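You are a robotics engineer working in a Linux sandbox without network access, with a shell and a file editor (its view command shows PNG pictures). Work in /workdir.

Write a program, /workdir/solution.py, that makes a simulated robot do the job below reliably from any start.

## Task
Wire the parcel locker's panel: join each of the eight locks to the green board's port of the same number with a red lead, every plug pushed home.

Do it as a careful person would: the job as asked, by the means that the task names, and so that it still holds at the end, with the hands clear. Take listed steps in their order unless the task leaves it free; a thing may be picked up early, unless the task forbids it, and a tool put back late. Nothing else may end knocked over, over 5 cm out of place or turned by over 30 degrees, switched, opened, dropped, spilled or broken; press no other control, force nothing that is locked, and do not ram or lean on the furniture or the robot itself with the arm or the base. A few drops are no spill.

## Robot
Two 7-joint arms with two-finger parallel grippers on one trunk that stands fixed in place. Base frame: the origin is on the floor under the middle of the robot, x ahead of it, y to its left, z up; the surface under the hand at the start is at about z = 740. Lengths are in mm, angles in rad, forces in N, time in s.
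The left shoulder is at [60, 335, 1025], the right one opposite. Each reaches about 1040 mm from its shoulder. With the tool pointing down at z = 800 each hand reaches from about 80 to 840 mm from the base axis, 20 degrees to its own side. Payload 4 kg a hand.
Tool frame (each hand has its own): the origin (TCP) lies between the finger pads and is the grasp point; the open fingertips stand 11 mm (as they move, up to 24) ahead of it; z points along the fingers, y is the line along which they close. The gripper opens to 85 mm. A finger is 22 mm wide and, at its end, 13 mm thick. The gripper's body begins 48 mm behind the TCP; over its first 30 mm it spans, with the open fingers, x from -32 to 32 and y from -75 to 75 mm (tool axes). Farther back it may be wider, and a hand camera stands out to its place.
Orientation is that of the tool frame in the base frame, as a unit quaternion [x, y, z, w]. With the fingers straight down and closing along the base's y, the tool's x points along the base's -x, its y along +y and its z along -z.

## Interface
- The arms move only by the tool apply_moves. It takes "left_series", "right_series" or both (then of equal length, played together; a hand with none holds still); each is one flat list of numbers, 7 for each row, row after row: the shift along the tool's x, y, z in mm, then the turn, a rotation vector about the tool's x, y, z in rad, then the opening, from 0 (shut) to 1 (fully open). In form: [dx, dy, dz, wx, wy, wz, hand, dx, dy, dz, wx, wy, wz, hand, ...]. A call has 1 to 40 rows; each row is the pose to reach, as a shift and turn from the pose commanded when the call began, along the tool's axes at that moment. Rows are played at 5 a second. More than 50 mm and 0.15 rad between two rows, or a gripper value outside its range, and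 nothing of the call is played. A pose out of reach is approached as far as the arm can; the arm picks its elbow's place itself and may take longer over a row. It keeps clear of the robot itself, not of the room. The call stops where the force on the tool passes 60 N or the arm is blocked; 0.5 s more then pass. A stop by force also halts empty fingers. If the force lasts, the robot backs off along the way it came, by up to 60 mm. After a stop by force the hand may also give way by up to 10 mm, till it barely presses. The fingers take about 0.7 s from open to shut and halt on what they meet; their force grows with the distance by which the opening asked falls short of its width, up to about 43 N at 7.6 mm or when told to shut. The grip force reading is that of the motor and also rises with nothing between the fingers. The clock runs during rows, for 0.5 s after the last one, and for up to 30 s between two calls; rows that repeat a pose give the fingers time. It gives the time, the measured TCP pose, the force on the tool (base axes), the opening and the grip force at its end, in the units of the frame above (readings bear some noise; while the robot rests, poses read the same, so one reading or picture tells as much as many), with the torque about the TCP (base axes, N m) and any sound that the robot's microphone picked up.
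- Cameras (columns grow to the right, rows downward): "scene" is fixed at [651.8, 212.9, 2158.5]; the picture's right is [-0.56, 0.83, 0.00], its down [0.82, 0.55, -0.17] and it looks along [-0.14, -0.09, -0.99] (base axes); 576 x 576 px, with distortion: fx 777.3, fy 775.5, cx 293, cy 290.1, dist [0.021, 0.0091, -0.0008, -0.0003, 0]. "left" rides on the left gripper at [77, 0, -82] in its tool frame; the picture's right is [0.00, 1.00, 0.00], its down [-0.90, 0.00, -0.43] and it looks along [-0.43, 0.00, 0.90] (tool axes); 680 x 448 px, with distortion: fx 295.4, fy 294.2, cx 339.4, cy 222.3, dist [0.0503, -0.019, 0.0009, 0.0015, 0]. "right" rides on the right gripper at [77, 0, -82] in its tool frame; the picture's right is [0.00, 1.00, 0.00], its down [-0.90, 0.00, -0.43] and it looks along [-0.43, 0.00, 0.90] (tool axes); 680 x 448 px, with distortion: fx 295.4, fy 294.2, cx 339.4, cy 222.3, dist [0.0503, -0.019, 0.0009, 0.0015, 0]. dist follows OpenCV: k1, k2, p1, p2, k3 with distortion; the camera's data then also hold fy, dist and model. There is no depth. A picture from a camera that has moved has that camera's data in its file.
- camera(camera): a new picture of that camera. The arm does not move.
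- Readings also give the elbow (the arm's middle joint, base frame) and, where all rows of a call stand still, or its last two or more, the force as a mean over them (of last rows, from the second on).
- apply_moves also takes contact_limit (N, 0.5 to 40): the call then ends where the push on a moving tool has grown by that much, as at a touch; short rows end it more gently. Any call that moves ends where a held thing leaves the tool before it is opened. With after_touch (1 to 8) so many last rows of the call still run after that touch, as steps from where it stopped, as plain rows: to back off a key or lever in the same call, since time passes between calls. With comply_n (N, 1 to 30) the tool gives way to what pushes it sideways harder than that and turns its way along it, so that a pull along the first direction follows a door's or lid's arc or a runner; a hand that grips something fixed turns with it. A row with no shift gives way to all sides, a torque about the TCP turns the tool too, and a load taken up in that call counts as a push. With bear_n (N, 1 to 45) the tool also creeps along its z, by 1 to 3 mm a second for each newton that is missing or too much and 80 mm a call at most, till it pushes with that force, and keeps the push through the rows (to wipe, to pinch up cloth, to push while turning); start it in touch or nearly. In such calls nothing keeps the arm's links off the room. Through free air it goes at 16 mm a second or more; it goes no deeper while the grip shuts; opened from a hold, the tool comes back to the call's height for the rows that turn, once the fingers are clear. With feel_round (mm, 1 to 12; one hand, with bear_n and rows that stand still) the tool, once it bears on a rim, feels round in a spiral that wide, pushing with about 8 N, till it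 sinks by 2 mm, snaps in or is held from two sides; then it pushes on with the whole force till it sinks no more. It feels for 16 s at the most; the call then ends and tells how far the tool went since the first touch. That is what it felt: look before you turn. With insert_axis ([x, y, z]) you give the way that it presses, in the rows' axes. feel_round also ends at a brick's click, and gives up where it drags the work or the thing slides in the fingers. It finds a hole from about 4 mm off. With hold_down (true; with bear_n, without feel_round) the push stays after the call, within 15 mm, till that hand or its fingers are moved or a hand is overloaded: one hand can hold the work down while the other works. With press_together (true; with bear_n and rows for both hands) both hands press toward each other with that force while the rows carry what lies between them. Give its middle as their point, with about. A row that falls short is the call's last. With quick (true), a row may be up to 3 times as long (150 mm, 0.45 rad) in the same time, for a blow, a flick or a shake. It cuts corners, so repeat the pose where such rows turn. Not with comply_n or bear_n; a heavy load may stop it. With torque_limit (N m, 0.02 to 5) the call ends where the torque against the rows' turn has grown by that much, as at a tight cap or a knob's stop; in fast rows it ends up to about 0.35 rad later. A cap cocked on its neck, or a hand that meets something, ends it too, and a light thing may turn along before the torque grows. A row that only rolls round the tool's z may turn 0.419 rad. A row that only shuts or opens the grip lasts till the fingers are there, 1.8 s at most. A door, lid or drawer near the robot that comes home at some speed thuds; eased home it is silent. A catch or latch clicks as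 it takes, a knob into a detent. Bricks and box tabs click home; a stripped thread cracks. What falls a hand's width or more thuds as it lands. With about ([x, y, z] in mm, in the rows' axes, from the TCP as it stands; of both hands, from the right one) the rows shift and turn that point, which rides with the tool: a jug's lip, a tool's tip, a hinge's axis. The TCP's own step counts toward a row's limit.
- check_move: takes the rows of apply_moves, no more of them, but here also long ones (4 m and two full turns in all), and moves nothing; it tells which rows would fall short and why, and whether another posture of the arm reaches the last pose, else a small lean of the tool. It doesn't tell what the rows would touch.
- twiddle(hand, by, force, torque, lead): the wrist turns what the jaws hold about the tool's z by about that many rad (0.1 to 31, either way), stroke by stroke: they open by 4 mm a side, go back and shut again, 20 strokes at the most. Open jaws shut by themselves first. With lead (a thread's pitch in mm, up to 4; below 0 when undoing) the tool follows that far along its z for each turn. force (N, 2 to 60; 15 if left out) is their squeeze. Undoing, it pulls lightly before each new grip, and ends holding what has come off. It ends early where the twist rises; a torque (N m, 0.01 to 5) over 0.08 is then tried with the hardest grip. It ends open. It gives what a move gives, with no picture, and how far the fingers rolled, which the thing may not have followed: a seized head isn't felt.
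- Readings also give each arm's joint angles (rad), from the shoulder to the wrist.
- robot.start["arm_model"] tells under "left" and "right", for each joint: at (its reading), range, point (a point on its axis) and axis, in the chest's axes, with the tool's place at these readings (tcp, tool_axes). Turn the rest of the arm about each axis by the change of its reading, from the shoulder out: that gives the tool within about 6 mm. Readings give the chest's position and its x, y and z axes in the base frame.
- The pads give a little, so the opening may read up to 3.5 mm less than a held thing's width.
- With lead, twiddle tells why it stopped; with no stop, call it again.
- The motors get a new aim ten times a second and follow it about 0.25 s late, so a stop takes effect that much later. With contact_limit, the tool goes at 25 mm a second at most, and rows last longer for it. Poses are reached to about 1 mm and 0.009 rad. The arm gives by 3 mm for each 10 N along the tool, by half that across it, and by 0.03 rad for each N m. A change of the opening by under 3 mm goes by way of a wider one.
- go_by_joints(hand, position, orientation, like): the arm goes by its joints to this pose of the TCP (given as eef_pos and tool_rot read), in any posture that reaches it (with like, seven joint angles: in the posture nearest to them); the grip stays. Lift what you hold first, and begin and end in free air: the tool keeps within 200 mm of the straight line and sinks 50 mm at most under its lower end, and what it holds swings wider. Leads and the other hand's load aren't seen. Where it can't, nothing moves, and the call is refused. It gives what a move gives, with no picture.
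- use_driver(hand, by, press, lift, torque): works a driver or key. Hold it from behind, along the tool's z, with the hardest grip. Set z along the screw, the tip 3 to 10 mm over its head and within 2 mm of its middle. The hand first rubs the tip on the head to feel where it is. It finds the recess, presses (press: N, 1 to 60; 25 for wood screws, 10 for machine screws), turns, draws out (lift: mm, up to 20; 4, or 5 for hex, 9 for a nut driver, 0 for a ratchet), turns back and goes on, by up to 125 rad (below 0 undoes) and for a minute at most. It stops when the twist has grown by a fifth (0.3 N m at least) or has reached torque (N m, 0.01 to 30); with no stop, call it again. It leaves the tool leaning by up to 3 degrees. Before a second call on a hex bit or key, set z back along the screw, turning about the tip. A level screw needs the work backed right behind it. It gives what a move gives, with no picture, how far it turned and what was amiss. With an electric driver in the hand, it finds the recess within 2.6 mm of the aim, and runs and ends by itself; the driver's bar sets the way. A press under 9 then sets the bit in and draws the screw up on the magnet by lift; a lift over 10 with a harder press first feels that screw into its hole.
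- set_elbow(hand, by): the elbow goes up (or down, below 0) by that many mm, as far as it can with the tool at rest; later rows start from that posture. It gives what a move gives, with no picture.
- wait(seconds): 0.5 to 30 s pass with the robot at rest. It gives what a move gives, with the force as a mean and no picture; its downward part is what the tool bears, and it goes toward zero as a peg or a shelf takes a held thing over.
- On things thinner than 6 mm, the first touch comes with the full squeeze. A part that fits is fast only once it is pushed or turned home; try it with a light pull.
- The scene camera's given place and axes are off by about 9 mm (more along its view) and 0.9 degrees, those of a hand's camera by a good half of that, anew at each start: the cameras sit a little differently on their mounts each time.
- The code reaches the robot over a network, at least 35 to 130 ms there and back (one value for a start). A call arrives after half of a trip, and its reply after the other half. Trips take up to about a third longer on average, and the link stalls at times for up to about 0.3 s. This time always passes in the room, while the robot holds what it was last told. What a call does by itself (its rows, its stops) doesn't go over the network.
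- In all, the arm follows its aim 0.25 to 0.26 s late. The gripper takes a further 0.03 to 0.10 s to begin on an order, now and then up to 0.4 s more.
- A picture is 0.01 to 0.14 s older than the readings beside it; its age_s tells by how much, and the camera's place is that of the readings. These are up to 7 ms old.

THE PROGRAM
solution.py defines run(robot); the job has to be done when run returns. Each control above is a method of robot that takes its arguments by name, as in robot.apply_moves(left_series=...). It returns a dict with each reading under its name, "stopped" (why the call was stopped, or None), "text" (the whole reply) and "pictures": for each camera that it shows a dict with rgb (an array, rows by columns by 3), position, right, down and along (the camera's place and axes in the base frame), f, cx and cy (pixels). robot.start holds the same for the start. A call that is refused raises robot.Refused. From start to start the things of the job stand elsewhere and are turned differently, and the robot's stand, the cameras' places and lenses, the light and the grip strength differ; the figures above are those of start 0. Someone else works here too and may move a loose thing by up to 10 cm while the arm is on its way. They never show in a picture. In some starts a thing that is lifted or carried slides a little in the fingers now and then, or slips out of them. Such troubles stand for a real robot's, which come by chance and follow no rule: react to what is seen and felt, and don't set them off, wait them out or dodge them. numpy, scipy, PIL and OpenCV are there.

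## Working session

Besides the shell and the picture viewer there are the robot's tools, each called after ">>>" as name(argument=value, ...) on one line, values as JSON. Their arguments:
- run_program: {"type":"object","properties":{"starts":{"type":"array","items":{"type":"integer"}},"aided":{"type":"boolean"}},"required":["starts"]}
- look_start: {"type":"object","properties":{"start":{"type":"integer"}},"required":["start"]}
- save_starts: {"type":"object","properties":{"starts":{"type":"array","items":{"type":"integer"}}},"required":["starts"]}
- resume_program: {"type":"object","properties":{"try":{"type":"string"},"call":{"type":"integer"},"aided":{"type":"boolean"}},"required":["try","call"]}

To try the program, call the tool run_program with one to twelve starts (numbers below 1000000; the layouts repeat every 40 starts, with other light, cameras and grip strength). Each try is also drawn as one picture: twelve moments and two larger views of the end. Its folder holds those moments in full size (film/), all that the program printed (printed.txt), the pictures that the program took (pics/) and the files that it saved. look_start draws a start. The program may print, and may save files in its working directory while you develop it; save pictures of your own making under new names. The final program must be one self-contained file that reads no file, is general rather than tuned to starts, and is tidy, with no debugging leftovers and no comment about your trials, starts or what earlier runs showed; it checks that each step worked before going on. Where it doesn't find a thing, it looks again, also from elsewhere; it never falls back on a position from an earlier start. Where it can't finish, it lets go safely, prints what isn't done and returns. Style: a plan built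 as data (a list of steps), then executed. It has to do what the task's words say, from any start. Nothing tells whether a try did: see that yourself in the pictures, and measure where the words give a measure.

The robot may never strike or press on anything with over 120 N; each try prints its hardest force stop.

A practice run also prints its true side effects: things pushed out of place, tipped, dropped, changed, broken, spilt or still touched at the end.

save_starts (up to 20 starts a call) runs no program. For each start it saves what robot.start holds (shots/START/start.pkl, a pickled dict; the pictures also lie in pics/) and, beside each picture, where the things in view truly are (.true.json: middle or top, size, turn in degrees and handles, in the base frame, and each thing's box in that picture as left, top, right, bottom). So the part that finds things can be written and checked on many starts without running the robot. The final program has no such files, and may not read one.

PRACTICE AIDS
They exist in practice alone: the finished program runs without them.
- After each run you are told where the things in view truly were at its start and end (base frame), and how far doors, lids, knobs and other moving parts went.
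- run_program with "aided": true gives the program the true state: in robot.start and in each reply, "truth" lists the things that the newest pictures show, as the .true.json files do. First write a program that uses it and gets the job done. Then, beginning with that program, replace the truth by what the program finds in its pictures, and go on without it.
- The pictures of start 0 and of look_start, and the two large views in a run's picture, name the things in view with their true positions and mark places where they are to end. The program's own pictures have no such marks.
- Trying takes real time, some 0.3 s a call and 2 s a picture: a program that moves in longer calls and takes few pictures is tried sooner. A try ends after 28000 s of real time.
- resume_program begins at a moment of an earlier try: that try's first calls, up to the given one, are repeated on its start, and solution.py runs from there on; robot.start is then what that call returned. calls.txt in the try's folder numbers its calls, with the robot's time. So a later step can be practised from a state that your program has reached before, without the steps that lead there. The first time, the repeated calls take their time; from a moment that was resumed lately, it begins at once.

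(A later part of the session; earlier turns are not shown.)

```bash
cd /workdir && cat src/a_geom.py src/c_arms.py dev.py build.sh
```

```text
"""Wires the parcel locker's panel: one red lead from each lock to the port of the same number.

Lengths are in mm. Once the panel is found, places are given in the bench frame: its origin lies on the
table under the middle of the socket row, x points into the sockets, y to the left and z up.
"""
from collections import namedtuple
from functools import lru_cache
from itertools import combinations, product

import cv2
import numpy as np
from scipy import fft, ndimage, optimize
from scipy.spatial import cKDTree
from scipy.spatial.transform import Rotation

HANDS = ("left", "right")
SIDE = {"left": 1.0, "right": -1.0}
X, Y, Z = np.eye(3)
TABLE_Z = 740.0
FULL_OPENING = 85.0

# The panel's face: where the sockets are along y, and their height over the table.
PORT_Y = {n: 119.0 - 34.0 * (n - 1) for n in range(1, 9)}
LOCK_Y = {1: 361.0, 2: 299.0, 3: 237.0, 4: 175.0, 5: -175.0, 6: -237.0, 7: -299.0, 8: -361.0}
SOCKET_Y = {**{("port", n): y for n, y in PORT_Y.items()}, **{("lock", n): y for n, y in LOCK_Y.items()}}
SOCKET_Z = 36.0
RING_RADIUS = 3.7

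# A plug, along its axis from its middle: the cable's start, the body's ends and the pin's tip.
TAIL, BODY, TIP = -22.5, 14.0, 23.5
PLUG_RADIUS = 6.0


# ---------------------------------------------------------------- geometry

def unit(v):
    v = np.asarray(v, float)
    return v / np.linalg.norm(v, axis=-1, keepdims=True)


def wrap(angle):
    return (angle + np.pi) % (2 * np.pi) - np.pi


def direction(yaw, pitch=0.0):
    yaw, pitch = np.broadcast_arrays(yaw, pitch)
    return np.stack([np.cos(yaw) * np.cos(pitch), np.sin(yaw) * np.cos(pitch), np.sin(pitch)], -1)


def tool_axes(yaw, tilt):
    """Fingers down and leaning by `tilt` towards the heading `yaw`, with the camera behind them."""
    return Rotation.from_euler("ZY", [yaw, -tilt]).as_matrix() @ np.diag([-1.0, 1.0, -1.0])


def box_corners(*spans):
    return np.stack(np.meshgrid(*spans), -1).reshape(-1, 3)


class Frame:
    """An upright frame, by its origin and yaw in the base frame."""

    def __init__(self, x=0.0, y=0.0, z=0.0, yaw=0.0):
        self.values = np.array([x, y, z, yaw], float)
        self.origin, self.yaw = self.values[:3], float(yaw)
        self.axes = Rotation.from_euler("z", yaw).as_matrix()

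    def to_base(self, x, y, z):
        return self.origin + np.stack(np.broadcast_arrays(x, y, z), -1) @ self.axes.T

    def shifted(self, x, y, yaw=0.0):
        return Frame(*self.to_base(x, y, 0.0), self.yaw + yaw)

    def local(self, position, axes):
        return (np.asarray(position, float) - self.origin) @ self.axes, self.axes.T @ axes


class View:
    """An undistorted picture with its camera; `mount` corrects the camera's turn and place in its own axes."""

    def __init__(self, picture, mount=np.zeros(6), frame=Frame()):
        self.matrix = np.array([[picture["f"], 0, picture["cx"]],
                                [0, picture.get("fy", picture["f"]), picture["cy"]], [0, 0, 1]], float)
        raw = np.ascontiguousarray(picture["rgb"]).astype(np.float32)
        height, width = raw.shape[:2]
        x, y = cv2.initUndistortRectifyMap(self.matrix, np.array(picture.get("dist", np.zeros(5)), float), None,
                                           self.matrix, (width, height), cv2.CV_32FC1)
        self.rgb = np.maximum(cv2.remap(raw, x, y, cv2.INTER_CUBIC, borderMode=cv2.BORDER_REPLICATE), 0)
        self.clear = ((x > 1) & (x < width - 2) & (y > 1) & (y < height - 2)).astype(np.float32)
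        u, _, vt = np.linalg.svd(np.array([picture["right"], picture["down"], picture["along"]], float).T)
        self.given = frame.local(picture["position"], u @ vt)
        self.set_mount(mount)

    def set_mount(self, mount):
        position, axes = self.given
        self.position, self.axes = position + axes @ mount[3:], axes @ Rotation.from_rotvec(mount[:3]).as_matrix()

    def project(self, points):
        c = (np.asarray(points, float) - self.position) @ (self.axes @ self.matrix.T)
        return np.clip(c[..., :2] / np.maximum(c[..., 2:], 1e-3), -3000, 3000)

    def sample(self, points, image, cubic=False):
        """An image's values at a two-dimensional array of points; zero outside it."""
        pixels = self.project(points).astype(np.float32)
        return cv2.remap(image, pixels, None, cv2.INTER_CUBIC if cubic else cv2.INTER_LINEAR)

    def level(self, image, xs, ys, z):
        """An image as it falls on an even grid at the height z, rows along x and columns along y."""
        grid = np.array([[0, xs[1] - xs[0], xs[0]], [ys[1] - ys[0], 0, ys[0]], [0, 0, z]], float)
        grid[:, 2] -= self.position
        return cv2.warpPerspective(image, self.matrix @ self.axes.T @ grid, (len(ys), len(xs)),
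                                   flags=cv2.INTER_LINEAR | cv2.WARP_INVERSE_MAP)

    def hide(self, corners):
        """Marks what a convex thing with these corners covers as not seen."""
        cv2.fillConvexPoly(self.clear, cv2.convexHull(self.project(corners).round().astype(np.int32)), 0)

    def hide_fingers(self, position, axes, opening):
        half, tip = opening / 2, finger_length(opening)
        for side in (-1, 1):
            for spans in (((-12, 12), (half - 1.5, half + 11), (tip - 42, tip + 0.5)),
                          ((-20, 20), (half - 3, half + 34), (-62, tip - 42))):
                self.hide(position + (box_corners(*spans) * [1, side, 1]) @ axes.T)
        self.hide(position + box_corners((-32, 32), (-75, 75), (-62, -55)) @ axes.T)


def finger_length(opening):
    """How far the fingertips stand ahead of the grasp point."""
    return float(np.interp(opening, [0, 13, 30, 50, 70, 85], [24.3, 24.3, 23.3, 21.0, 16.3, 11.0]))


# ---------------------------------------------------------------- moving

SHOULDER = np.array([60.0, 335.0, 1025.0])
UPPER_ARM, FOREARM, WRIST_TO_TCP = 421.0, 314.0, 310.0
# The posture for the work, with the elbow up and the wrist turned over, so that the hand can roll far both ways.
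POSTURE = np.array([-0.3, 0.6, -0.8, 1.7, -2.5, -1.0, -0.6])
POSTURE_PLAY = np.array([1.4, 0.8, 0.9, 1.2, 1.0, 0.9, 1.5])


class Arms:
    """Absolute moves of both hands, in `frame`, on top of the robot's relative rows."""

    def __init__(self, robot):
        self.robot, self.reply = robot, robot.start
        self.frame = Frame()
        self.heard = ""
        self.commanded = {hand: self.reading(hand) for hand in HANDS}
        self.grip = {hand: min(self.opening(hand), FULL_OPENING) for hand in HANDS}
        self.mount = {hand: np.zeros(6) for hand in HANDS}
        self.lens = {hand: (robot.start["pictures"][hand]["position"] - position) @ axes
                     for hand, (position, axes) in self.commanded.items()}

    def reading(self, hand):
        return (np.array(self.reply[hand + "_eef_pos"], float),
                Rotation.from_quat(self.reply[hand + "_tool_rot"]).as_matrix())

    def pose(self, hand):
        return self.frame.local(*self.reading(hand))

    def aim(self, hand):
        return self.frame.local(*self.commanded[hand])

    def opening(self, hand):
        return float(self.reply[hand + "_opening"])

    def force(self, hand):
        return np.array(self.reply[hand + "_wrist_force"], float) @ self.frame.axes

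    def listen(self, reply):
        self.heard += " " + str(reply.get("heard") or "")
        return reply

    def look(self, hand, frame=None):
        frame = frame or self.frame
        view = View(self.listen(self.robot.camera(camera=hand))["pictures"][hand], self.mount[hand], frame)
        view.hide_fingers(*frame.local(*self.reading(hand)), self.opening(hand))
        return view

    def eye(self, hand, x, y, z, yaw=0.0, tilt=0.0):
        """The waypoint that puts the open hand's camera at a place; the angles are in degrees."""
        axes = tool_axes(np.radians(yaw), np.radians(tilt))
        return np.array([x, y, z], float) - axes @ self.lens[hand], axes, FULL_OPENING

    def strain(self, hand, position, axes):
        """Zero for an easy pose; grows as the arm nears its full stretch or fold, or its wrist nears a limit."""
        tool = self.frame.axes @ axes[:, 2]
        span = self.frame.to_base(*position) - WRIST_TO_TCP * tool - SHOULDER * [1, SIDE[hand], 1]
        length = np.linalg.norm(span)
        bend = np.arccos(np.clip((length ** 2 + FOREARM ** 2 - UPPER_ARM ** 2) / (2 * length * FOREARM), -1, 1))
        forearm = direction(np.arctan2(span[1], span[0]), np.arcsin(span[2] / length) - bend)
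        wrist = np.arccos(np.clip(forearm @ tool, -1, 1)) * (1 if tool[:2] @ unit(span[:2]) < np.hypot(*forearm[:2]) else -1)
        roll = SIDE[hand] * (np.arctan2(-axes[1, 0], -axes[0, 0]) + self.frame.yaw - np.arctan2(span[1], span[0]))
        excess = np.array([(length - 690) / 15, (280 - length) / 12, (0.35 - wrist) / 0.1, (roll - 2.3) / 0.15, (-2.9 - roll) / 0.15])
        return float(np.sum(excess.clip(0) ** 2))

    def samples(self, hand, waypoints, step):
        """Poses and openings, one a row, through waypoints (position, axes, opening); None keeps a value."""
        (position, axes), grip = self.commanded[hand], self.grip[hand]
        out = []
        for to_position, to_axes, to_grip in waypoints:
            to_position = position if to_position is None else self.frame.to_base(*to_position)
            to_axes = axes if to_axes is None else self.frame.axes @ to_axes
            grip = grip if to_grip is None else to_grip
            turn = Rotation.from_matrix(axes.T @ to_axes).as_rotvec()
            count = int(np.ceil(max(np.linalg.norm(to_position - position) / step,
                                    np.linalg.norm(turn) / min(0.13, step / 200), 1e-3)))
            for k in np.arange(1, count + 1) / count:
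                out.append((position + k * (to_position - position),
                            axes @ Rotation.from_rotvec(k * turn).as_matrix(), grip))
            position, axes = to_position, to_axes
        return out

    def move(self, paths, step=45.0, **options):
        """Plays {hand: waypoints}; returns why the robot stopped early, or None."""
        samples = {hand: self.samples(hand, waypoints, step) for hand, waypoints in paths.items()}
        length = max(len(s) for s in samples.values())
        samples = {hand: s + s[-1:] * (length - len(s)) for hand, s in samples.items()}
        for first in range(0, length, 40):
            series = {}
            for hand, poses in samples.items():
                position, axes = self.commanded[hand]
                rows = [[*axes.T @ (p - position), *Rotation.from_matrix(axes.T @ a).as_rotvec(), g / FULL_OPENING]
                        for p, a, g in poses[first:first + 40]]
                series[hand + "_series"] = [float(x) for x in np.ravel(rows)]
            self.reply = self.listen(self.robot.apply_moves(**series, **options))
            stopped = self.reply["stopped"] or ("out of reach" if "out of reach" in self.reply["text"] else None)
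            for hand, poses in samples.items():
                position, axes, self.grip[hand] = poses[first:first + 40][-1]
                at, turned = self.reading(hand)
                if np.linalg.norm(at - position) > 15 or Rotation.from_matrix(axes.T @ turned).magnitude() > 0.08:
                    stopped = stopped or "fell short"
                self.commanded[hand] = (position, axes)
            if stopped or "bear_n" in options:
                self.commanded.update({hand: self.reading(hand) for hand in samples})
                return stopped
        return None

    def unwind(self, hand, waypoint):
        """Goes to a waypoint in free air by the joints, into the working posture."""
        position, axes, _ = waypoint
        try:
            self.reply = self.listen(self.robot.go_by_joints(
                hand=hand, position=self.frame.to_base(*position).tolist(),
                orientation=Rotation.from_matrix(self.frame.axes @ axes).as_quat().tolist(), like=POSTURE.tolist()))
        except self.robot.Refused:
            return False
        self.commanded[hand] = self.reading(hand)
        return True

    def twisted(self, hand):
        return bool(np.any(abs(self.reply[hand + "_joint angles"] - POSTURE) > POSTURE_PLAY))


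import pickle, time, os, traceback
np.set_printoptions(precision=1, suppress=True, linewidth=250)
_f=open('dev.txt','a'); _n=[0]; _calls=[0]
def D(*a): print(*a,file=_f,flush=True)
def _dump(x):
    with open('log.pkl','ab') as f: pickle.dump(x,f)
_listen=Arms.listen
def _li(self,reply):
    _calls[0]+=1; self._last=reply; return _listen(self,reply)
Arms.listen=_li
_move=Arms.move
def _m(self,paths,*aa,**k):
    r=_move(self,paths,*aa,**k)
    if len(paths)==1 or r:
      for h in paths:
        p,a=self.pose(h); q,b=self.aim(h)
        D(f"  c{_calls[0]} t={self.reply['time']} {h[0]}",p,'e',(p-q),'r',(1000*Rotation.from_matrix(a@b.T).as_rotvec()).round().astype(int),'F',self.force(h),'o',self.opening(h),self.reply[h+'_grasp_force'],(r or '')[:60],*(['q',np.round(self.reply[h+'_joint angles'],1)] if r and 'contact' not in r and 'touch' not in r else []))
    extra=[l for l in self.reply['text'].split('\n') if not l.startswith(('left_','right_','chest','time','left joints','right joints','stopped in row'))]
    if extra: D('   >>',extra)
    return r
Arms.move=_m
_unw=Arms.unwind
def _u(self,h,w):
    q=self.reply[h+'_joint angles']; r=_unw(self,h,w); D('unwind',h,r,np.round(q,1),np.round(self.reply[h+'_joint angles'],1),self.reply['time']); return r
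Arms.unwind=_u
_look=Arms.look
def _l(self,h,*a,**k):
    v=_look(self,h,*a,**k); p=dict(self._last['pictures'][h]); p['rgb']=cv2.imencode('.png',np.asarray(p['rgb']),[cv2.IMWRITE_PNG_COMPRESSION,1])[1]
    _dump(dict(kind='pic',n=_n[0],call=_calls[0],hand=h,picture=p,mount=self.mount[h],frame=(a[0] if a else self.frame).values,reply={k:x for k,x in self.reply.items() if k!='pictures'}))
    v.n=_n[0]; _n[0]+=1
    if self.grip[h]<80: D('  pic',v.n,h)
    return v
Arms.look=_l
_si=Scene.__init__; _ns=[0]
def _s(self,views,filled,earlier,*a,**k):
    t=time.process_time(); _si(self,views,filled,earlier,*a,**k)
    nm=lambda i:(self.ends[i].socket[0][0].upper()+str(self.ends[i].socket[1])) if self.ends[i].socket else '%d(%.0f,%.0f,%.0f|%.0f)'%(i,*self.ends[i].plug.middle,np.degrees(heading_of(self.ends[i].plug)))
    D(f'SCENE {_ns[0]} c{_calls[0]} pics {views[0].n}..{views[-1].n} ends {len(self.ends)} dt {time.process_time()-t:.0f}','FILLDIFF %s'%(set(filled)^self.filled) if set(filled)!=self.filled else '',' ; '.join(f'{nm(l.ends[0])}-{nm(l.ends[1])} {l.cost:.0f}/{l.margin:.0f}' for l in self.leads))
    _dump(dict(kind='scene',k=_ns[0],pics=[v.n for v in views],filled=set(filled),ends=[(tuple(e.plug),e.socket) for e in self.ends],leads=[tuple(l) for l in self.leads],regret=self.regret,courses=self.courses)); _ns[0]+=1
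Scene.__init__=_s
def _wrap(name):
    f=getattr(Job,name)
    def g(self,*a,**k):
        if name=='approach':
            G=a[1]; p=G.spot
            D(f'TAKE c{_calls[0]} {a[0]}','CABLE' if p.radius<3 else '',p.middle,'hd %.0f pt %.0f'%(np.degrees(heading_of(p)),np.degrees(np.arcsin(p.axis[2]))),'cost %.1f risk %.1f %s yaw %.0f tilt %.0f sh %.1f side %.0f open %.0f'%(G.cost,G.risk,G.hand[0],np.degrees(G.yaw),np.degrees(G.tilt),G.shift,G.side,G.opening),G.entry[:2] if G.entry.any() else '')
            _dump(dict(kind='take',scene=_ns[0]-1,index=a[0],grasp=tuple(G._replace(spot=tuple(p))),next=_n[0]))
        elif name=='lift': _dump(dict(kind='held',held=tuple(self.held),next=_n[0]))
        elif name=='insert': D('INSERT',a[0],self.held.middle,(self.held.axis*100))
        elif name=='draw': D('DRAW',a[0],a[1].middle)
        else: D(name.upper(),*a)
        return f(self,*a,**k)
    setattr(Job,name,g)
for _x in 'approach lift insert draw press unplug lay_down'.split(): _wrap(_x)
_steps=Planner.steps
def _st(self):
    t=time.process_time(); r=_steps(self); D('  plan dt %.1f'%(time.process_time()-t),'out',{s[0][0]+str(s[1]):self.scene.seats[s][0] for s in self.scene.filled if self.scene.seats[s][0]>-0.6}); return r
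Planner.steps=_st
_ti=Trouble.__init__
def _tr(self,*a): D('TROUBLE',f'c{_calls[0]}',*a); _ti(self,*a)
Trouble.__init__=_tr
_run=run
def run(robot):
    t=time.time()
    try: _run(robot)
    except BaseException: D(traceback.format_exc()); raise
    D('END real',round(time.time()-t))
cd /workdir; cat src/*.py dev.py $1 > solution.py; python3 -m py_compile solution.py && echo built
```

```bash
cd /workdir && cat src/f_scene.py src/g_grasp.py
```

```text
# ---------------------------------------------------------------- what lies on the bench

End = namedtuple("End", "plug socket")
Lead = namedtuple("Lead", "ends course cost margin")
UNTRACED, UNPAIRED, MEMORY = 60.0, 37.0, 14.0


class Clutter(namedtuple("Clutter", "place radius give end arc")):
    """Balls that stand for plugs and cables: how far each may be pushed, whose it is and how far behind its tail."""

    def where(self, mask):
        return Clutter(*(column[mask] for column in self))

    def near(self, point, reach):
        return self.where(np.linalg.norm(self.place[:, :2] - point[:2], axis=1) < reach)


def seating(views, socket):
    """How far from home a plug stands in this socket, and how clearly its cable is seen to begin there."""
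    outs, sides = np.arange(-9.0, 17.0, 0.5), np.arange(-5.0, 5.1)
    tail = seated(socket).middle + TAIL * X
    total = np.zeros((len(sides), len(outs), 3))
    for view in views:
        ray = unit(tail - view.position)
        rim = CABLE_RADIUS * ray[0] / np.hypot(*ray[1:])
        shades = view.sample(tail + (rim - outs)[:, None] * X + sides[:, None, None] * Y, view.shades)
        total += np.minimum(shades / [0.7, 1, 1], 1) * (300 / np.linalg.norm(tail - view.position)) ** 2
    edge = np.correlate((total[..., 0] / (total[..., 2] + 0.05)).max(0), np.sign(np.arange(-7, 8)) / 7, "valid")
    return outs[7 + edge.argmax()], edge.max()


def right_way_round(space, plug):
    """The plug, turned end for end if its cable clearly leaves it on the other side."""
    turned = Plug(plug.middle, -plug.axis)
    ahead, behind = (follow(space, p, strides=7, width=60)[-1].cost[0] for p in (plug, turned))
    return turned if behind < ahead - 4 else plug


def change(a, b):
    """Grows from 0 to 1 with the way that a plug would have gone from pose a to pose b."""
    way = np.linalg.norm(a.middle - b.middle) + 15 * np.linalg.norm(a.axis - b.axis)
    return min(1.0, np.log1p((way / 6) ** 2) / 6)


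class Scene:
    """The plugs, loose or in sockets, and which two of them belong to one lead."""

    def __init__(self, views, filled, earlier):
        self.views = views
        self.seats = {socket: seating(views, socket) for socket in SOCKET_Y}
        filled = {socket for socket, (out, clarity) in self.seats.items()
                  if (clarity > 0.2 if socket in filled else clarity > 0.45 and out < 4)}
        loose = []
        for plug in find_plugs(views, filled):
            entered = {s for s in SOCKET_Y if np.linalg.norm((plug.middle - seated(s).middle) * [0.6, 1, 1]) < 7}
            filled |= entered
            loose += [] if entered else [plug]
        self.filled = filled
        self.ends = [End(seated(socket), socket) for socket in SOCKET_Y if socket in filled]
        space = RedSpace(views, [end.plug for end in self.ends] + loose)
        self.ends += [End(right_way_round(space, plug), None) for plug in loose]
        self.pair_ends([follow(space, end.plug) for end in self.ends], earlier)
        self.clutter = self.gather()

    def pair_ends(self, ways, earlier):
        traced, joined = np.full((len(ways), len(ways)), UNTRACED), {}
        for i, j in combinations(range(len(ways)), 2):
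            cost, joined[i, j] = join(ways[i], ways[j])
            traced[i, j] = traced[j, i] = min(cost, UNTRACED)
        pairs, self.regret = match(traced + (self.recall(earlier) if earlier else self.as_coiled()), UNPAIRED)
        self.leads, self.courses = [], [trace_back(way, HALF_WAY + 1, 0) for way in ways]
        for i, j in pairs:
            course = joined[i, j] if traced[i, j] < UNTRACED else None
            self.leads.append(Lead((i, j), course, traced[i, j], np.delete(self.regret[i], [i, j]).min(initial=UNTRACED)))
            if course is not None:
                self.courses[i], self.courses[j] = course, course[::-1]

    def as_coiled(self):
        """Costs that favour pairs which lie side by side, as the ends of an unused lead do."""
        middles, axes = (np.reshape([end.plug[k] for end in self.ends], (-1, 3)) for k in range(2))
        gaps = middles[:, None] - middles
        along = (gaps * (axes[:, None] + axes)).sum(-1) / 2
        return np.minimum(5.0, ((np.linalg.norm(gaps, axis=-1) - 47) / 25) ** 2 + (along / 15) ** 2)

    def recall(self, earlier):
        """Costs that favour the earlier scene's pairs, as far as their plugs can be told again."""
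        moved = 0.5 * MEMORY * np.reshape([[change(a.plug, b.plug) for b in earlier.ends] for a in self.ends],
                                          (len(self.ends), len(earlier.ends)))
        before = np.minimum(0.4 * earlier.regret, MEMORY)
        half = (moved[:, :, None] + before).min(1, initial=MEMORY)
        return (half[:, None] + moved).min(-1, initial=MEMORY)

    def gather(self):
        body, cable = np.array([21.0, 16, 9, 5, 0, -5, -9, -16, -20]), np.arange(0, CABLE_LENGTH / 2, 2.5)
        radius = np.r_[np.where(abs(body) < BODY, PLUG_RADIUS + 0.3, 3.0), np.full(len(cable), CABLE_RADIUS)]
        arc = np.r_[TAIL - body, cable]
        parts = [np.empty((0, 7))]
        for i, ((middle, axis), socket) in enumerate(self.ends):
            steps = STRIDE * np.arange(len(self.courses[i]))
            place = np.vstack([middle + body[:, None] * axis,
                               np.transpose([np.interp(cable, steps, column) for column in self.courses[i].T])])
            give = np.clip(6 + 0.5 * arc, 2, 40) if socket else np.full(len(arc), 40.0 if self.anchor(i) else 60.0)
            parts.append(np.c_[place, radius, give, np.full(len(arc), i), arc])
        table = np.vstack(parts)
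        return Clutter(table[:, :3], *table[:, 3:].T)

    def at(self, socket):
        return next((i for i, end in enumerate(self.ends) if end.socket == socket), None)

    def lead_of(self, index):
        return next((lead for lead in self.leads if index in lead.ends), None)

    def partner(self, index):
        lead = self.lead_of(index)
        return None if lead is None else sum(lead.ends) - index

    def anchor(self, index):
        """The socket that holds the other end of this plug's lead, if any does."""
        other = self.partner(index)
        return None if other is None else self.ends[other].socket

    def wired(self, number):
        lock = self.at(("lock", number))
        return lock is not None and self.anchor(lock) == ("port", number)

    def sunk(self, socket):
        return self.seats[socket][0] <= 0.5


# ---------------------------------------------------------------- choosing a grasp

# What the fingers close on: a plug, or a piece of its cable.
Spot = namedtuple("Spot", "middle axis radius")
# The shut fingers come down `entry` away from the spot and slide there over it, which combs hanging cables aside.
# They then open by `opening`, `shift` along the spot and `side` across it. `risk` is the clutter's share of `cost`.
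Grasp = namedtuple("Grasp", "cost risk spot hand yaw tilt shift side opening entry")
FINGER_HALF_WIDTH, FINGER_THICKNESS, PLUG_WIDTH = 11.0, 13.0, 13.0
GRIP_SHIFT, SKIM_Z = -5.0, 14.5

# Low and high corners of what the hand must not touch: the locks, their hasps, the diagram, the printer and the rack.
FURNITURE = np.array([[(0, -395, -50), (300, 395, 81)], [(12, -395, -50), (300, 395, 98)], [(125, -410, -50), (300, 410, 225)],
                      [(-198, 438, -50), (-74, 900, 79)], [(-228, -900, -50), (-52, -474, 85)]], float)


@lru_cache(None)
def hand_points(opening):
    """Points on the outside of the gripper, its camera and the wrist, in the tool frame."""
    half, tip = opening / 2, finger_length(opening)
    rings = [(11, half + 13, tip), (12, half + 17, tip - 20), (20, half + 26, tip - 45), (20, 58, -38),
             (22, 70, -50), (32, 45, -52), (32, 72, -70), (45, 45, -85), (55, 55, -190)]
    return np.vstack([box_corners([-x, 0, x], [-y, 0, y], [z]) for x, y, z in rings] + [box_corners([60, 95], [-22, 22], [-75])])


def furniture_cost(position, axes, opening):
    points = (position + hand_points(opening) @ axes.T)[:, None]
    gap = np.maximum(FURNITURE[:, 0] - points, points - FURNITURE[:, 1]).max(-1).min()
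    return max(0.0, (5 - gap) / 2) ** 2


def heading_of(thing):
    return float(np.arctan2(thing.axis[1], thing.axis[0]))


def lying(spot):
    return spot.middle[2] < spot.radius + 2.5


def pitch_of(spot):
    return 0.0 if lying(spot) or spot.radius < PLUG_RADIUS else float(np.arcsin(spot.axis[2]))


def floor_of(spot):
    """How low the fingertips go beside the spot."""
    return 0.0 if lying(spot) else max(0.0, spot.middle[2] - PLUG_RADIUS)


def skim_of(spot):
    """How low the shut fingertips can pass over the spot."""
    return max(SKIM_Z, spot.middle[2] + spot.radius + 1.5 + BODY * abs(spot.axis[2]))


def grasp_pose(grasp, floor=None):
    """The tool's pose with the fingertips on both sides of the spot and their lower edge at the height `floor`."""
    spot, axes = grasp.spot, tool_axes(grasp.yaw, grasp.tilt)
    tips = spot.middle + grasp.shift * spot.axis + grasp.side * axes[:, 1]
    tips[2] = (floor_of(spot) if floor is None else floor) + FINGER_HALF_WIDTH * abs(np.sin(grasp.tilt))
    return tips - finger_length(PLUG_WIDTH) * axes[:, 2], axes


def seen_from(places, yaws, clutter):
    """How far the clutter lies ahead of each place and to its left."""
    offsets = clutter.place[:, :2] - places[..., None, :2]
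    cos, sin = np.cos(yaws)[..., None], np.sin(yaws)[..., None]
    return offsets[..., 0] * cos + offsets[..., 1] * sin, offsets[..., 1] * cos - offsets[..., 0] * sin


def finger_risk(spot, clutter, own, tips, yaw, openings):
    """Risk that open fingers, let down at each of `tips`, land on something or get more than the spot."""
    ahead, left = seen_from(tips, yaw, clutter)
    radius, height, half = clutter.radius, clutter.place[:, 2], openings[:, None] / 2
    along, across = abs(ahead) - FINGER_HALF_WIDTH - radius, abs(left)
    gap = np.maximum(along, np.maximum(half - across, across - half - FINGER_THICKNESS) - radius)
    raised = height > spot.middle[2] + 3
    landing = np.where(radius > 2.5, 7.0, np.where(raised, 5.5, 4.0)) * np.clip((3.0 - gap) / 3.0, 0, 1.5) ** 2
    pinching = np.where(radius > 2.5, 25.0, 12.0) * np.clip((2.0 - along) / 3.0, 0, 1) * (across < half + radius)
    on_nose = 10.0 * raised * (across < 6) * (ahead > 0) * (ahead < TIP + 8) * (spot.radius == PLUG_RADIUS)
    counts = height + radius > floor_of(spot) - 1
    return (landing * counts).max(-1, initial=0) + (np.maximum(pinching, on_nose) * counts * ~own).max(-1, initial=0)


def push_risk(clutter, starts, stops, yaw):
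    """Risk in how far shut fingers push the clutter as they slide from each start to its stop."""
    enter, leave = 0.0, 1.0
    for first, last, half in zip(seen_from(starts, yaw, clutter), seen_from(stops, yaw, clutter), (12.0, 18.0)):
        travel = np.where(abs(first - last) < 1e-6, 1e-6, first - last)
        a, b = (first - half - clutter.radius) / travel, (first + half + clutter.radius) / travel
        enter, leave = np.maximum(enter, np.minimum(a, b)), np.minimum(leave, np.maximum(a, b))
    push = (1 - enter) * np.linalg.norm(stops - starts, axis=-1)[..., None] + 6
    return ((enter < leave) * 2.0 * (push / clutter.give) ** 2).max(-1, initial=0)


def comb_entry(spot, clutter, tips, yaw):
    """(risk, entry) of the best place near `tips` to let the shut fingers down between the hanging cables."""
    entries = box_corners(*2 * [np.arange(-48.0, 49, 6)], [0])
    ahead, left = seen_from(tips + entries, yaw, clutter)
    gap = np.maximum(abs(ahead) - FINGER_HALF_WIDTH, abs(left) - FINGER_THICKNESS - 2)
    if spot.radius == PLUG_RADIUS:
        gap = np.minimum(gap, np.maximum(abs(ahead - BODY) - BODY - 1, abs(left) - PLUG_RADIUS))
    landing = 14.0 * (np.clip((5.0 - gap + clutter.radius) / 6.0, 0, 1) ** 2).max(-1, initial=0)
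    length = np.linalg.norm(entries, axis=1)
    risks = (landing + push_risk(clutter, tips + entries, tips, yaw) + 0.02 * length + 0.3 * (length > 0)
             + 20 * (tips[0] + entries[:, 0] > max(-36.0, tips[0])))
    return risks.min(), entries[risks.argmin()]


def grips(spot, clutter, own):
    """The best way to put the fingers round the spot, for each of a few turns of the hand."""
    skim, close = skim_of(spot), np.linalg.norm(clutter.place[:, :2] - spot.middle[:2], axis=1)
    low = (close < 50) & (own | (clutter.place[:, 2] < skim + 4))
    in_reach, hanging = clutter.where(low), clutter.where((close < 110) & ~own & (clutter.place[:, 2] + clutter.radius > skim))
    if spot.radius == PLUG_RADIUS:
        shifts, sides, openings = box_corners([-10.0, -7.5, GRIP_SHIFT, -2.5], np.arange(-6.0, 7, 2), [18.0, 21, 25, 30, 36]).T
        turns, plain = [0, -12, 12, -24, 24], 0.06 * (shifts - GRIP_SHIFT) ** 2 + 0.08 * abs(sides) + 0.03 * abs(openings - 25)
    else:
        shifts, sides, openings = box_corners([0.0], np.arange(-4.0, 5, 2), [12.0, 16, 20]).T
        turns, plain = [0, 180], 0.08 * abs(sides) + 0.03 * abs(openings - 16)
    found = []
    for turn in np.radians(turns):
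        yaw = heading_of(spot) + turn
        tips = spot.middle + shifts[:, None] * spot.axis + sides[:, None] * direction(yaw + np.pi / 2)
        risks = finger_risk(spot, in_reach, own[low], tips, yaw, openings)
        k = (plain + risks).argmin()
        combing, entry = comb_entry(spot, hanging, tips[k], yaw)
        risk = risks[k] + combing + (pitch_of(spot) / 0.17) ** 2
        found.append(Grasp(risk + plain[k] + 12 * np.sin(turn) ** 2, risk, spot, None, yaw, None,
                           shifts[k], sides[k], openings[k], entry))
    return found


def plug_grips(scene, index):
    clutter = scene.clutter
    return grips(Spot(*scene.ends[index].plug, PLUG_RADIUS), clutter, (clutter.end == index) & (clutter.arc < 16))


def pose_cost(arms, hand, position, axes):
    return arms.strain(hand, position, axes) + max(0.0, (20 - SIDE[hand] * position[1]) / 90) ** 2


def choose_grasp(arms, options, socket=None):
    """The grip, hand and tilt that are easiest; if a socket is named, also for putting the plug in there."""
    best = None
    for grip in sorted(options, key=lambda g: g.cost):
        for hand, tilt in product(HANDS, np.radians([6, 10, 15, 20])):
            cost = grip.cost + 25 * (tilt - 0.1) ** 2 + 0.2 * wrap(grip.yaw) ** 2
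            if best and cost > best.cost:
                continue
            grasp = grip._replace(hand=hand, yaw=wrap(grip.yaw), tilt=tilt + np.clip(pitch_of(grip.spot), -0.3, 0.3))
            position, axes = grasp_pose(grasp)
            tight = max(furniture_cost(position + entry, axes, grip.opening) for entry in (0.0, grip.entry))
            cost += tight + pose_cost(arms, hand, position, axes)
            if socket:
                home = grasp_pose(grasp._replace(spot=Spot(*seated(socket), PLUG_RADIUS), yaw=0.0, tilt=tilt, side=0.0))
                cost += furniture_cost(*home, grip.opening) + pose_cost(arms, hand, *home)
            if best is None or cost < best.cost:
                best = grasp._replace(cost=cost, risk=grip.risk + tight)
    return best


def berth_risk(clutter, middles, yaws):
    """How hard a plug would be to take from each of these places on the table."""
    ahead, left = seen_from(middles, yaws, clutter)
    gap = np.maximum(abs(ahead - 3) - 22, abs(left) - 24) - clutter.radius
    weight = np.where(clutter.place[:, 2] > SKIM_Z + 6, 5.0, np.where(clutter.radius > 2.5, 14.0, 10.0))
    astray = np.maximum.reduce([middles[..., 0] + 55, -265 - middles[..., 0], abs(middles[..., 1]) - 375]).clip(0)
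    return ((weight * np.clip((8 - gap) / 20, 0, 1)).max(-1, initial=0) + (astray / 8) ** 2
            + 2 * np.clip(abs(wrap(yaws)) - 0.7, 0, 1.5))


def free_berth(scene, index, place, yaw):
    """A place on the table near `place` where this plug can lie free, within its cable's reach."""
    middles = place * [1, 1, 0] + box_corners(*2 * [np.arange(-130.0, 131, 10)], [PLUG_RADIUS])
    clutter = scene.clutter.where(scene.clutter.end != index).near(place, 230)
    risks = berth_risk(clutter, middles, np.full(len(middles), yaw)) + np.linalg.norm((middles - place)[:, :2], axis=1) / 40
    if scene.anchor(index):
        risks += (np.linalg.norm(middles - seated(scene.anchor(index)).middle, axis=1) - 270).clip(0)
    return middles[risks.argmin()]


def trail(chain, ways):
    """Where the last two links of a chain come to lie when its first is drawn along each of these ways."""
    lengths = np.linalg.norm(np.diff(chain, axis=0), axis=1)
    links = np.repeat(chain[:, None], len(ways), 1)
    for share in np.linspace(0, 1, 13)[1:]:
        links[0] = chain[0] + share * ways
        for k, length in enumerate(lengths):
            links[k + 1] = links[k] + length * unit(links[k + 1] - links[k] + 1e-9)
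    return links[-2], links[-1]


def choose_pull(arms, scene, index, penalty):
    """(cost, grasp, way, plug) of the best way to pinch this plug's cable and draw the plug to a freer place."""
    plug, course, clutter = scene.ends[index].plug, scene.courses[index], scene.clutter
    others = clutter.where(clutter.end != index).near(plug.middle, 170)
    options = []
    for k in range(1, 21, 2):
        spot = Spot(course[k], unit(course[k - 1] - course[k + 1]), CABLE_RADIUS)
        own = (clutter.end == index) & (abs(clutter.arc - k * STRIDE) < 28) & (clutter.arc >= 0)
        grasp = choose_grasp(arms, grips(spot, clutter, own))
        turns, lengths, _ = box_corners(np.radians(np.arange(-90, 91, 30)), [35, 60, 90, 120], [0]).T
        ways = lengths[:, None] * direction(heading_of(spot) + np.pi + turns)
        start = spot.middle + grasp.entry
        stops = start + ways
        tails, tips = trail(np.vstack([course[k::-1], plug.middle + TIP * plug.axis]) * [1, 1, 0], grasp.entry + ways)
        middles, axes = (tails + tips) / 2 + PLUG_RADIUS * Z, unit(tips - tails)
        tall = clutter.where((clutter.end != index) & (clutter.place[:, 2] + clutter.radius > SKIM_Z)).near(start, 160)
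        astray = np.maximum.reduce([stops[:, 0] + 75, -325 - stops[:, 0], abs(stops[:, 1]) - 365]).clip(0)
        costs = (grasp.cost + penalty(spot.middle) + 0.12 * k + lengths / 100 + 0.6 * turns ** 2 + (astray / 6) ** 2
                 + push_risk(tall, start, stops, grasp.yaw) + berth_risk(others, middles, np.arctan2(axes[:, 1], axes[:, 0]))
                 + 8 * np.clip(1 - np.linalg.norm(middles - plug.middle, axis=1) / 25, 0, 1))
        if scene.anchor(index):
            slack = CABLE_LENGTH - k * STRIDE - 30
            costs += (np.linalg.norm(stops - seated(scene.anchor(index)).middle, axis=1) - slack).clip(0)
        n = costs.argmin()
        options.append((costs[n], grasp, ways[n], Plug(middles[n], axes[n])))
    return min(options, key=lambda option: option[0])
```

```bash
cd /workdir && cat src/h_plan.py src/e_cables.py
```

```text
# ---------------------------------------------------------------- choosing the next steps

# A lead goes through shapes: as it lies, with one plug in, with both. A move puts in a plug and leads from one to the next.
Move = namedtuple("Move", "before after index plug socket cost")
Task = namedtuple("Task", "lead shapes moves")
RISKY, CERTAIN = 8.0, 6.0


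def counterpart(socket):
    return ("port" if socket[0] == "lock" else "lock"), socket[1]


def loop_of(number):
    """The likely shape of a wired lead."""
    plugs = seated(("lock", number)), seated(("port", number))
    first, second = (plug.middle + TAIL * X for plug in plugs)
    share = np.linspace(0, 1, 50)[:, None]
    sweep = 0.46 * np.sqrt(CABLE_LENGTH ** 2 - np.sum((second - first) ** 2)) * np.sin(np.pi * share) ** 0.8
    return shape_of(first + share * (second - first) - sweep * X - 32 * (1 - abs(2 * share - 1)) * Z, *plugs)


def half_loop(socket, plug):
    """The likely course of a lead with one end in the socket, and the pose that its other plug then takes.

    The cable keeps the kink at its middle and forms a V; the plug swings round, and is pushed or drawn a little.
    """
    tail = seated(socket).middle + TAIL * X
    start, arms = (tail - 44 * X) * [1, 1, 0], np.array([174.0, 208.0])
    way = unit(plug.middle * [1, 1, 0] - start)
    middle = start + way * min(np.linalg.norm(plug.middle * [1, 1, 0] - start), 350)

    def kink():
        span = max(np.linalg.norm(middle - start), 40)
        along = (arms[0] ** 2 - arms[1] ** 2 + span ** 2) / (2 * span)
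        return start + along * way + np.sqrt(max(arms[0] ** 2 - along ** 2, 0)) * np.cross(Z, way) * np.sign(way[1])

    axis = unit(middle - kink())
    end = middle + axis * max(0.0, 27 - 0.095 * np.linalg.norm((middle - tail)[:2]))
    corners = np.array([tail, start + 28 * Z, kink() + 2 * Z, end + TAIL * axis + 2 * Z])
    arcs = np.r_[0, np.cumsum(np.linalg.norm(np.diff(corners, axis=0), axis=1))]
    course = np.transpose([np.interp(np.linspace(0, arcs[-1], 50), arcs, column) for column in corners.T])
    return ndimage.gaussian_filter1d(course, 3, axis=0, mode="nearest"), Plug(end + PLUG_RADIUS * Z, axis)


def shape_of(course, *plugs):
    """Points on a lead's cable and on the flanks of its plugs."""
    flanks = box_corners(np.arange(-14.0, 15, 7), [-5, 5], [0])
    return np.vstack([course] + [middle + flanks @ [axis, np.cross(Z, axis), Z] for middle, axis in plugs])


def hindrance(plug, shape):
    """Roughly the risk that a lead of this shape adds to taking the plug: most where it lies low or is stiffly held."""
    offsets, across = shape - plug.middle, np.cross(Z, plug.axis)
    gap = np.maximum(abs(offsets[:, :2] @ plug.axis[:2] - 2) - 18, abs(offsets @ across) - 20)
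    weights = np.interp(shape[:, 2], [12, 22], [8.0, 3.5]) + np.interp(shape[:, 0], [-75, -40, -28], [0, 3, 18]) * (shape[:, 2] > 22)
    return float(np.max(weights * np.clip((10 - gap) / 24, 0, 1)))


def meets(first, second):
    return cKDTree(first[:, :2]).query(second[:, :2], distance_upper_bound=6.0)[0].min() < 6.0


def lies_on(first, second):
    distances, nearest = cKDTree(second[:, :2]).query(first[:, :2])
    return bool(np.any((distances < 4.5) & (first[:, 2] > second[nearest, 2] + 2.5)))


def snagging(move, shape, other, loose):
    """The cost of taking a loose lead from under another, and of carrying it over that one, which hooks the two."""
    if loose:
        return 2.0 * lies_on(other, shape)
    way = np.linspace(move.plug.middle, seated(move.socket).middle + TAIL * X, 40)
    return meets(shape, other) * (0.4 + 1.6 * meets(way, other))


def first_moves(tasks, present_risk):
    """Yields (move, task, cost of the best order of all moves that begins with it).

    `present_risk` rates a move that can be made now; what the other leads' shapes do not explain of it stays with it.
    """
    sizes, priced = [len(task.shapes) for task in tasks], []
    for i, task in enumerate(tasks):
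        for move in task.moves:
            risk = extra = np.zeros([1] * len(tasks))
            for j, other in enumerate(tasks):
                if j != i:
                    along = [-1 if axis == j else 1 for axis in range(len(tasks))]
                    risk = risk + np.reshape([hindrance(move.plug, shape) for shape in other.shapes], along)
                    if move.before == 0 and sizes[i] == 4:
                        extra = extra + np.reshape([snagging(move, task.shapes[0], shape, k == 0 and sizes[j] == 4)
                                                    for k, shape in enumerate(other.shapes)], along)
            if move.before == 0:
                risk = risk + max(0.0, present_risk(move) - risk.flat[0])
            priced.append((i, move, np.take(move.cost + risk + 0.1 * risk ** 2 + extra, 0, i)))
    left = np.full(sizes, np.inf)
    left.flat[-1] = 0.0
    for _ in range(2 * len(tasks)):
        for i, move, cost in priced:
            stages = np.moveaxis(left, i, 0)
            stages[move.before] = np.minimum(stages[move.before], cost + stages[move.after])
    for i, move, cost in priced:
        if move.before == 0:
            yield move, tasks[i], cost.flat[0] + np.take(left, move.after, i).flat[0]


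class Planner:
    """Turns a scene into the list of steps that comes next; `failures` are the places of grasps that failed."""

    def __init__(self, arms, scene, failures, pressed):
        self.arms, self.scene, self.failures, self.pressed = arms, scene, failures, pressed
        self.loose = {i: end.plug for i, end in enumerate(scene.ends) if end.socket is None}
        self.grips = {i: plug_grips(scene, i) for i in self.loose}
        self.grasps = {}

    def steps(self, second_look):
        return self.wiring() or (second_look and self.correcting()) or self.pressing()

    def penalty(self, place):
        return 7.0 * sum(np.linalg.norm(place - failed) < 9 for failed in self.failures)

    def grasp(self, move):
        index, socket = move.index, move.socket
        if (index, socket) not in self.grasps:
            grasp = choose_grasp(self.arms, self.grips[index], socket)
            penalty = self.penalty(grasp.spot.middle)
            self.grasps[index, socket] = grasp._replace(cost=grasp.cost + penalty, risk=grasp.risk + penalty)
        return self.grasps[index, socket]

    def shape(self, lead):
        return shape_of(np.vstack([self.scene.courses[i][:HALF_WAY + 1] for i in lead.ends]),
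                        *(self.scene.ends[i].plug for i in lead.ends))

    def left_to_right(self, lead):
        """A loose lead's ends in the order in which they go into the panel without a twist in the cable."""
        first, second = (self.loose[i] for i in lead.ends)
        if lead.course is None:
            winding = np.cross(first.axis + second.axis, first.middle - second.middle)[2]
        else:
            steps = np.vstack([-first.axis, np.diff(lead.course[::3], axis=0), second.axis])
            winding = wrap(np.diff(np.arctan2(steps[:, 1], steps[:, 0]))).sum() + heading_of(first) - heading_of(second)
        return lead.ends if winding > 0 else lead.ends[::-1]

    def begun_task(self, lead):
        """What is left to do for a lead with a plug in a socket."""
        for index in set(lead.ends) & set(self.loose):
            anchor = self.scene.anchor(index)
            if anchor and counterpart(anchor) not in self.scene.filled:
                move = Move(0, 1, index, self.loose[index], counterpart(anchor), 0.0)
                return Task(lead, [self.shape(lead), loop_of(anchor[1])], [move])
        return Task(lead, [self.shape(lead)], [])

    def loose_task(self, lead, number):
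        """The two ways of wiring a lock with a loose lead."""
        ends = self.left_to_right(lead)
        sockets = sorted((("lock", number), ("port", number)), key=SOCKET_Y.get, reverse=True)
        shapes, moves = [self.shape(lead)], []
        for side in (1, -1):
            (first, second), (socket, other) = ends[::side], sockets[::side]
            course, swung = half_loop(socket, self.loose[second])
            apart = side * (SOCKET_Y[socket] - self.loose[second].middle[1])
            cramped = np.array([(110 - apart) / 40, (swung.middle[0] + 50) / 18, (abs(swung.middle[1]) - 385) / 14])
            dragged = np.linalg.norm(swung.middle - self.loose[second].middle) / 30
            moves += [Move(0, len(shapes), first, self.loose[first], socket, np.sum(cramped.clip(0, 3.2) ** 2) + dragged),
                      Move(len(shapes), 3, second, swung, other, 0.0)]
            shapes.append(shape_of(course, seated(socket), swung))
        return Task(lead, shapes + [loop_of(number)], moves)

    def allotments(self):
        """Yields (cost, tasks) for the loose leads matched to the nearest free locks, and with any two neighbours swapped."""
        leads = [lead for lead in self.scene.leads if set(lead.ends) <= set(self.loose)]
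        numbers = [n for n in LOCK_Y if not {("lock", n), ("port", n)} & self.scene.filled]
        costs = np.reshape([[((sum(self.loose[i].middle[1] for i in lead.ends) - LOCK_Y[n] - PORT_Y[n]) / 160) ** 2
                             for lead in leads] for n in numbers], (len(numbers), len(leads)))
        rows, nearest = optimize.linear_sum_assignment(costs)
        for k in range(max(len(rows), 1)):
            columns = nearest.copy()
            if k:
                columns[[k - 1, k]] = nearest[[k, k - 1]]
            yield costs[rows, columns].sum(), [self.loose_task(leads[c], numbers[r]) for r, c in zip(rows, columns)]

    def wiring(self):
        """Puts in the plug that begins the best order of all that is left, or first draws it to a freer place."""
        begun = [self.begun_task(lead) for lead in self.scene.leads if not set(lead.ends) <= set(self.loose)]
        options = []
        for cost, tasks in self.allotments():
            for move, task, total in first_moves(begun + tasks, lambda move: min(self.grasp(move).cost, 14)):
                doubt = 3 * max(0.0, CERTAIN - task.lead.margin) - 0.3 if len(task.moves) == 1 else 0.0
                options.append((cost + total + doubt + 0.05 * min(self.grasp(move).cost, 14), move))
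        if not options:
            return []
        _, move = min(options, key=lambda option: option[0])
        grasp = self.grasp(move)
        if grasp.risk > RISKY:
            cost, pinch, way, plug = choose_pull(self.arms, self.scene, move.index, self.penalty)
            if cost < grasp.risk + 2:
                return [("approach", move.index, pinch), ("grip",), ("slide_out",), ("draw", way, plug), ("let_go",)]
        return [("approach", move.index, grasp), ("take_aim",), ("grip",), ("slide_out",), ("lift",),
                ("insert", move.socket), ("let_go",)]

    def seated_grasp(self, socket):
        index = self.scene.at(socket)
        return index, choose_grasp(self.arms, plug_grips(self.scene, index)[:1])

    def correcting(self):
        """Takes out a plug whose lead surely cannot join a lock to its own port."""
        scene = self.scene
        for socket in sorted(scene.filled, reverse=True):
            index = scene.at(socket)
            lead, anchor = scene.lead_of(index), scene.anchor(index)
            if (lead and lead.margin > CERTAIN and lead.cost < UNPAIRED and not scene.wired(socket[1])
                    and (anchor or counterpart(socket) in scene.filled)):
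                return [("approach", *self.seated_grasp(socket)), ("grip",), ("unplug", socket), ("lay_down",)]
        return []

    def pressing(self):
        """Pushes home a plug that stands out of its socket."""
        for socket in sorted(self.scene.filled):
            if not self.scene.sunk(socket) and self.pressed.count(socket) < 2:
                return [("approach", *self.seated_grasp(socket)), ("grip",), ("press", socket), ("let_go",)]
        return []


# ---------------------------------------------------------------- following cables

CABLE_LENGTH, CABLE_RADIUS = 380.0, 2.0
HALF_WAY = 24
STRIDE = CABLE_LENGTH / 2 / HALF_WAY
Paths = namedtuple("Paths", "place yaw pitch turn cost parent")


class RedSpace:
    """For each place over the table, how much the pictures speak against a cable being there."""

    def __init__(self, views, plugs):
        xs, ys, zs = np.arange(GRID_X[0], 12.0), np.arange(GRID_Y[0], GRID_Y[-1]), np.arange(-2.0, 69.0, 2.0)
        self.low, self.cell = (xs[0], ys[0], zs[0]), (1.0, 1.0, 2.0)
        fine, level = 0.6, 24.0
        wide_x, wide_y = np.arange(xs[0] - 50, xs[-1] + 70, fine), np.arange(ys[0] - 50, ys[-1] + 50, fine)
        votes = np.zeros((len(zs), len(xs), len(ys)), np.uint16)
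        for view in views:
            red = np.clip(view.shades[..., 0] / 0.7, 0, 1)
            seen = view.clear * np.maximum(red, 1 - 0.85 * covered(view, plugs))
            flat = view.level((15 * np.dstack([seen * (1 - red), seen]) + 0.5).astype(np.uint8), wide_x, wide_y, level)
            flat[[0, -1]] = flat[:, [0, -1]] = 0
            flat, (x, y, height) = flat.view(np.uint16)[..., 0], view.position
            for k, z in enumerate(zs):
                scale = (height - level) / (height - z)
                rows = ((x + scale * (xs - x) - wide_x[0]) / fine + 0.5).astype(int)
                columns = ((y + scale * (ys - y) - wide_y[0]) / fine + 0.5).astype(int)
                votes[k] += flat.take(rows, 0, mode="clip").take(columns, 1, mode="clip")
        miss, seen = np.arange(65536, dtype=np.uint16).view(np.uint8).reshape(-1, 2).T / 15
        self.costs = np.minimum(miss * 2.5 / np.maximum(seen, 2.5) + 0.6 * np.maximum(1.3 - seen, 0), 2.5).astype(np.float32)
        votes[[0, -1]] = votes[:, [0, -1]] = votes[..., [0, -1]] = np.array([22, 22], np.uint8).view(np.uint16)[0]
        self.votes = votes

    def miss(self, x, y, z):
        x, y, z = (np.clip((v - low) / cell + 0.5, 0, size - 1).astype(np.int32)
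                   for v, low, cell, size in zip((x, y, z), self.low, self.cell, np.roll(self.votes.shape, -1).tolist()))
        return self.costs.take(self.votes.take((z * self.votes.shape[1] + x) * self.votes.shape[2] + y))


def follow(space, plug, strides=HALF_WAY + 1, width=260):
    """The likeliest ways of a plug's cable, stride by stride, to a little past its middle."""
    turns, dips = np.radians(np.arange(-35, 36, 5)), np.radians(np.arange(-12, 13, 6))
    starts = plug.middle + TAIL * plug.axis + box_corners([0], [-1.5, 0, 1.5], [-2, 0, 2])
    zero = np.zeros(len(starts))
    history = [Paths(starts, zero + np.arctan2(-plug.axis[1], -plug.axis[0]), zero - np.arcsin(plug.axis[2]),
                     zero, zero, zero.astype(int))]
    for k in range(strides):
        last = history[-1]
        yaw, pitch = last.yaw[:, None] + turns, last.pitch[:, None] + dips
        level = STRIDE * np.cos(pitch)[:, :, None]
        step = level * np.cos(yaw)[:, None], level * np.sin(yaw)[:, None], STRIDE * np.sin(pitch)[:, :, None]
        start = last.place.T[..., None, None]
        height = start[2] + step[2]
        loose = np.interp(CABLE_LENGTH / 2 - k * STRIDE, [25, 70], [0.2, 0.12])
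        cost = (sum(space.miss(*(a + share * b for a, b in zip(start, step))) for share in (0.5, 1.0))
                + (last.cost[:, None] + 0.3 * ((turns - 0.6 * last.turn[:, None]) / loose) ** 2)[:, None]
                + (0.15 * (dips / 0.105) ** 2 + 0.5 * pitch ** 2)[:, :, None]
                + 0.004 * np.minimum(height, 20) + 0.2 * np.maximum(1 - height, 0))
        order = np.argpartition(cost, min(12 * width, cost.size - 1), axis=None)[:12 * width]
        order = order[np.argsort(cost.take(order))]
        parent, dip, turn = np.unravel_index(order, cost.shape)
        yaw, pitch = yaw[parent, turn], pitch[parent, dip]
        place = last.place[parent] + np.c_[step[0].take(order), step[1].take(order), step[2][parent, dip]]
        key = np.c_[place / [2.5, 2.5, 3.5], yaw / 0.17, pitch / 0.25].round().astype(int) @ 1024 ** np.arange(5)
        keep = np.sort(np.unique(key, return_index=True)[1])[:width]
        history.append(Paths(*(a[keep] for a in (place, yaw, pitch, turns[turn], cost.take(order), parent))))
    return history


def trace_back(history, k, index):
    points = []
    for paths in history[k::-1]:
        points.append(paths.place[index])
        index = paths.parent[index]
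    return np.array(points[::-1])


def join(first, second):
    """Cost and course of the best cable of the right length that unites the ways from two plugs."""
    best = (np.inf, None)
    if np.linalg.norm(first[0].place[0] - second[0].place[0]) > CABLE_LENGTH:
        return best
    for k, m in HALF_WAY + np.array([(-1, -1), (0, -1), (-1, 0), (0, 0), (1, 0), (0, 1), (1, 1)]):
        a, b = first[k], second[m]
        near = cKDTree(a.place).sparse_distance_matrix(cKDTree(b.place), 12.0, output_type="ndarray")
        i, j = near["i"], near["j"]
        if len(i) == 0:
            continue
        out, back, gap = direction(a.yaw[i], a.pitch[i]), direction(b.yaw[j], b.pitch[j]), b.place[j] - a.place[i]
        tangent = (out - back) / np.maximum(np.linalg.norm(out - back, axis=1, keepdims=True), 1e-6)
        along = (gap * tangent).sum(1)
        cost = (a.cost[i] + b.cost[j] + 0.12 * ((gap ** 2).sum(1) - along ** 2) + 0.02 * along ** 2
                + 5.0 * np.maximum(np.linalg.norm(out + back, axis=1) - 0.35, 0) ** 2
                + 0.5 * (((k + m) * STRIDE + along - CABLE_LENGTH) / 4.0) ** 2 + 0.3 * (2 * HALF_WAY - k - m))
        n = cost.argmin()
        if cost[n] < best[0]:
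            best = (cost[n], np.vstack([trace_back(first, k, i[n]), trace_back(second, m, j[n])[::-1]]))
    return best


def match(costs, unpaired):
    """The pairs of the cheapest pairing of all ends, and for any two ends what it would add to pair them."""
    @lru_cache(None)
    def best(ends):
        if not ends:
            return 0.0, ()
        first, rest = ends[0], ends[1:]
        total, pairs = best(rest)
        options = [(total + unpaired, pairs)]
        for k, other in enumerate(rest):
            if costs[first, other] < 2 * unpaired:
                total, pairs = best(rest[:k] + rest[k + 1:])
                options.append((total + costs[first, other], pairs + ((first, other),)))
        return min(options)

    ends = tuple(range(len(costs)))
    total, pairs = best(ends)
    regret = np.full(costs.shape, np.inf)
    for i in ends:
        for j in ends[i + 1:]:
            regret[i, j] = regret[j, i] = costs[i, j] + best(tuple(e for e in ends if e not in (i, j)))[0] - total
    return pairs, regret
```

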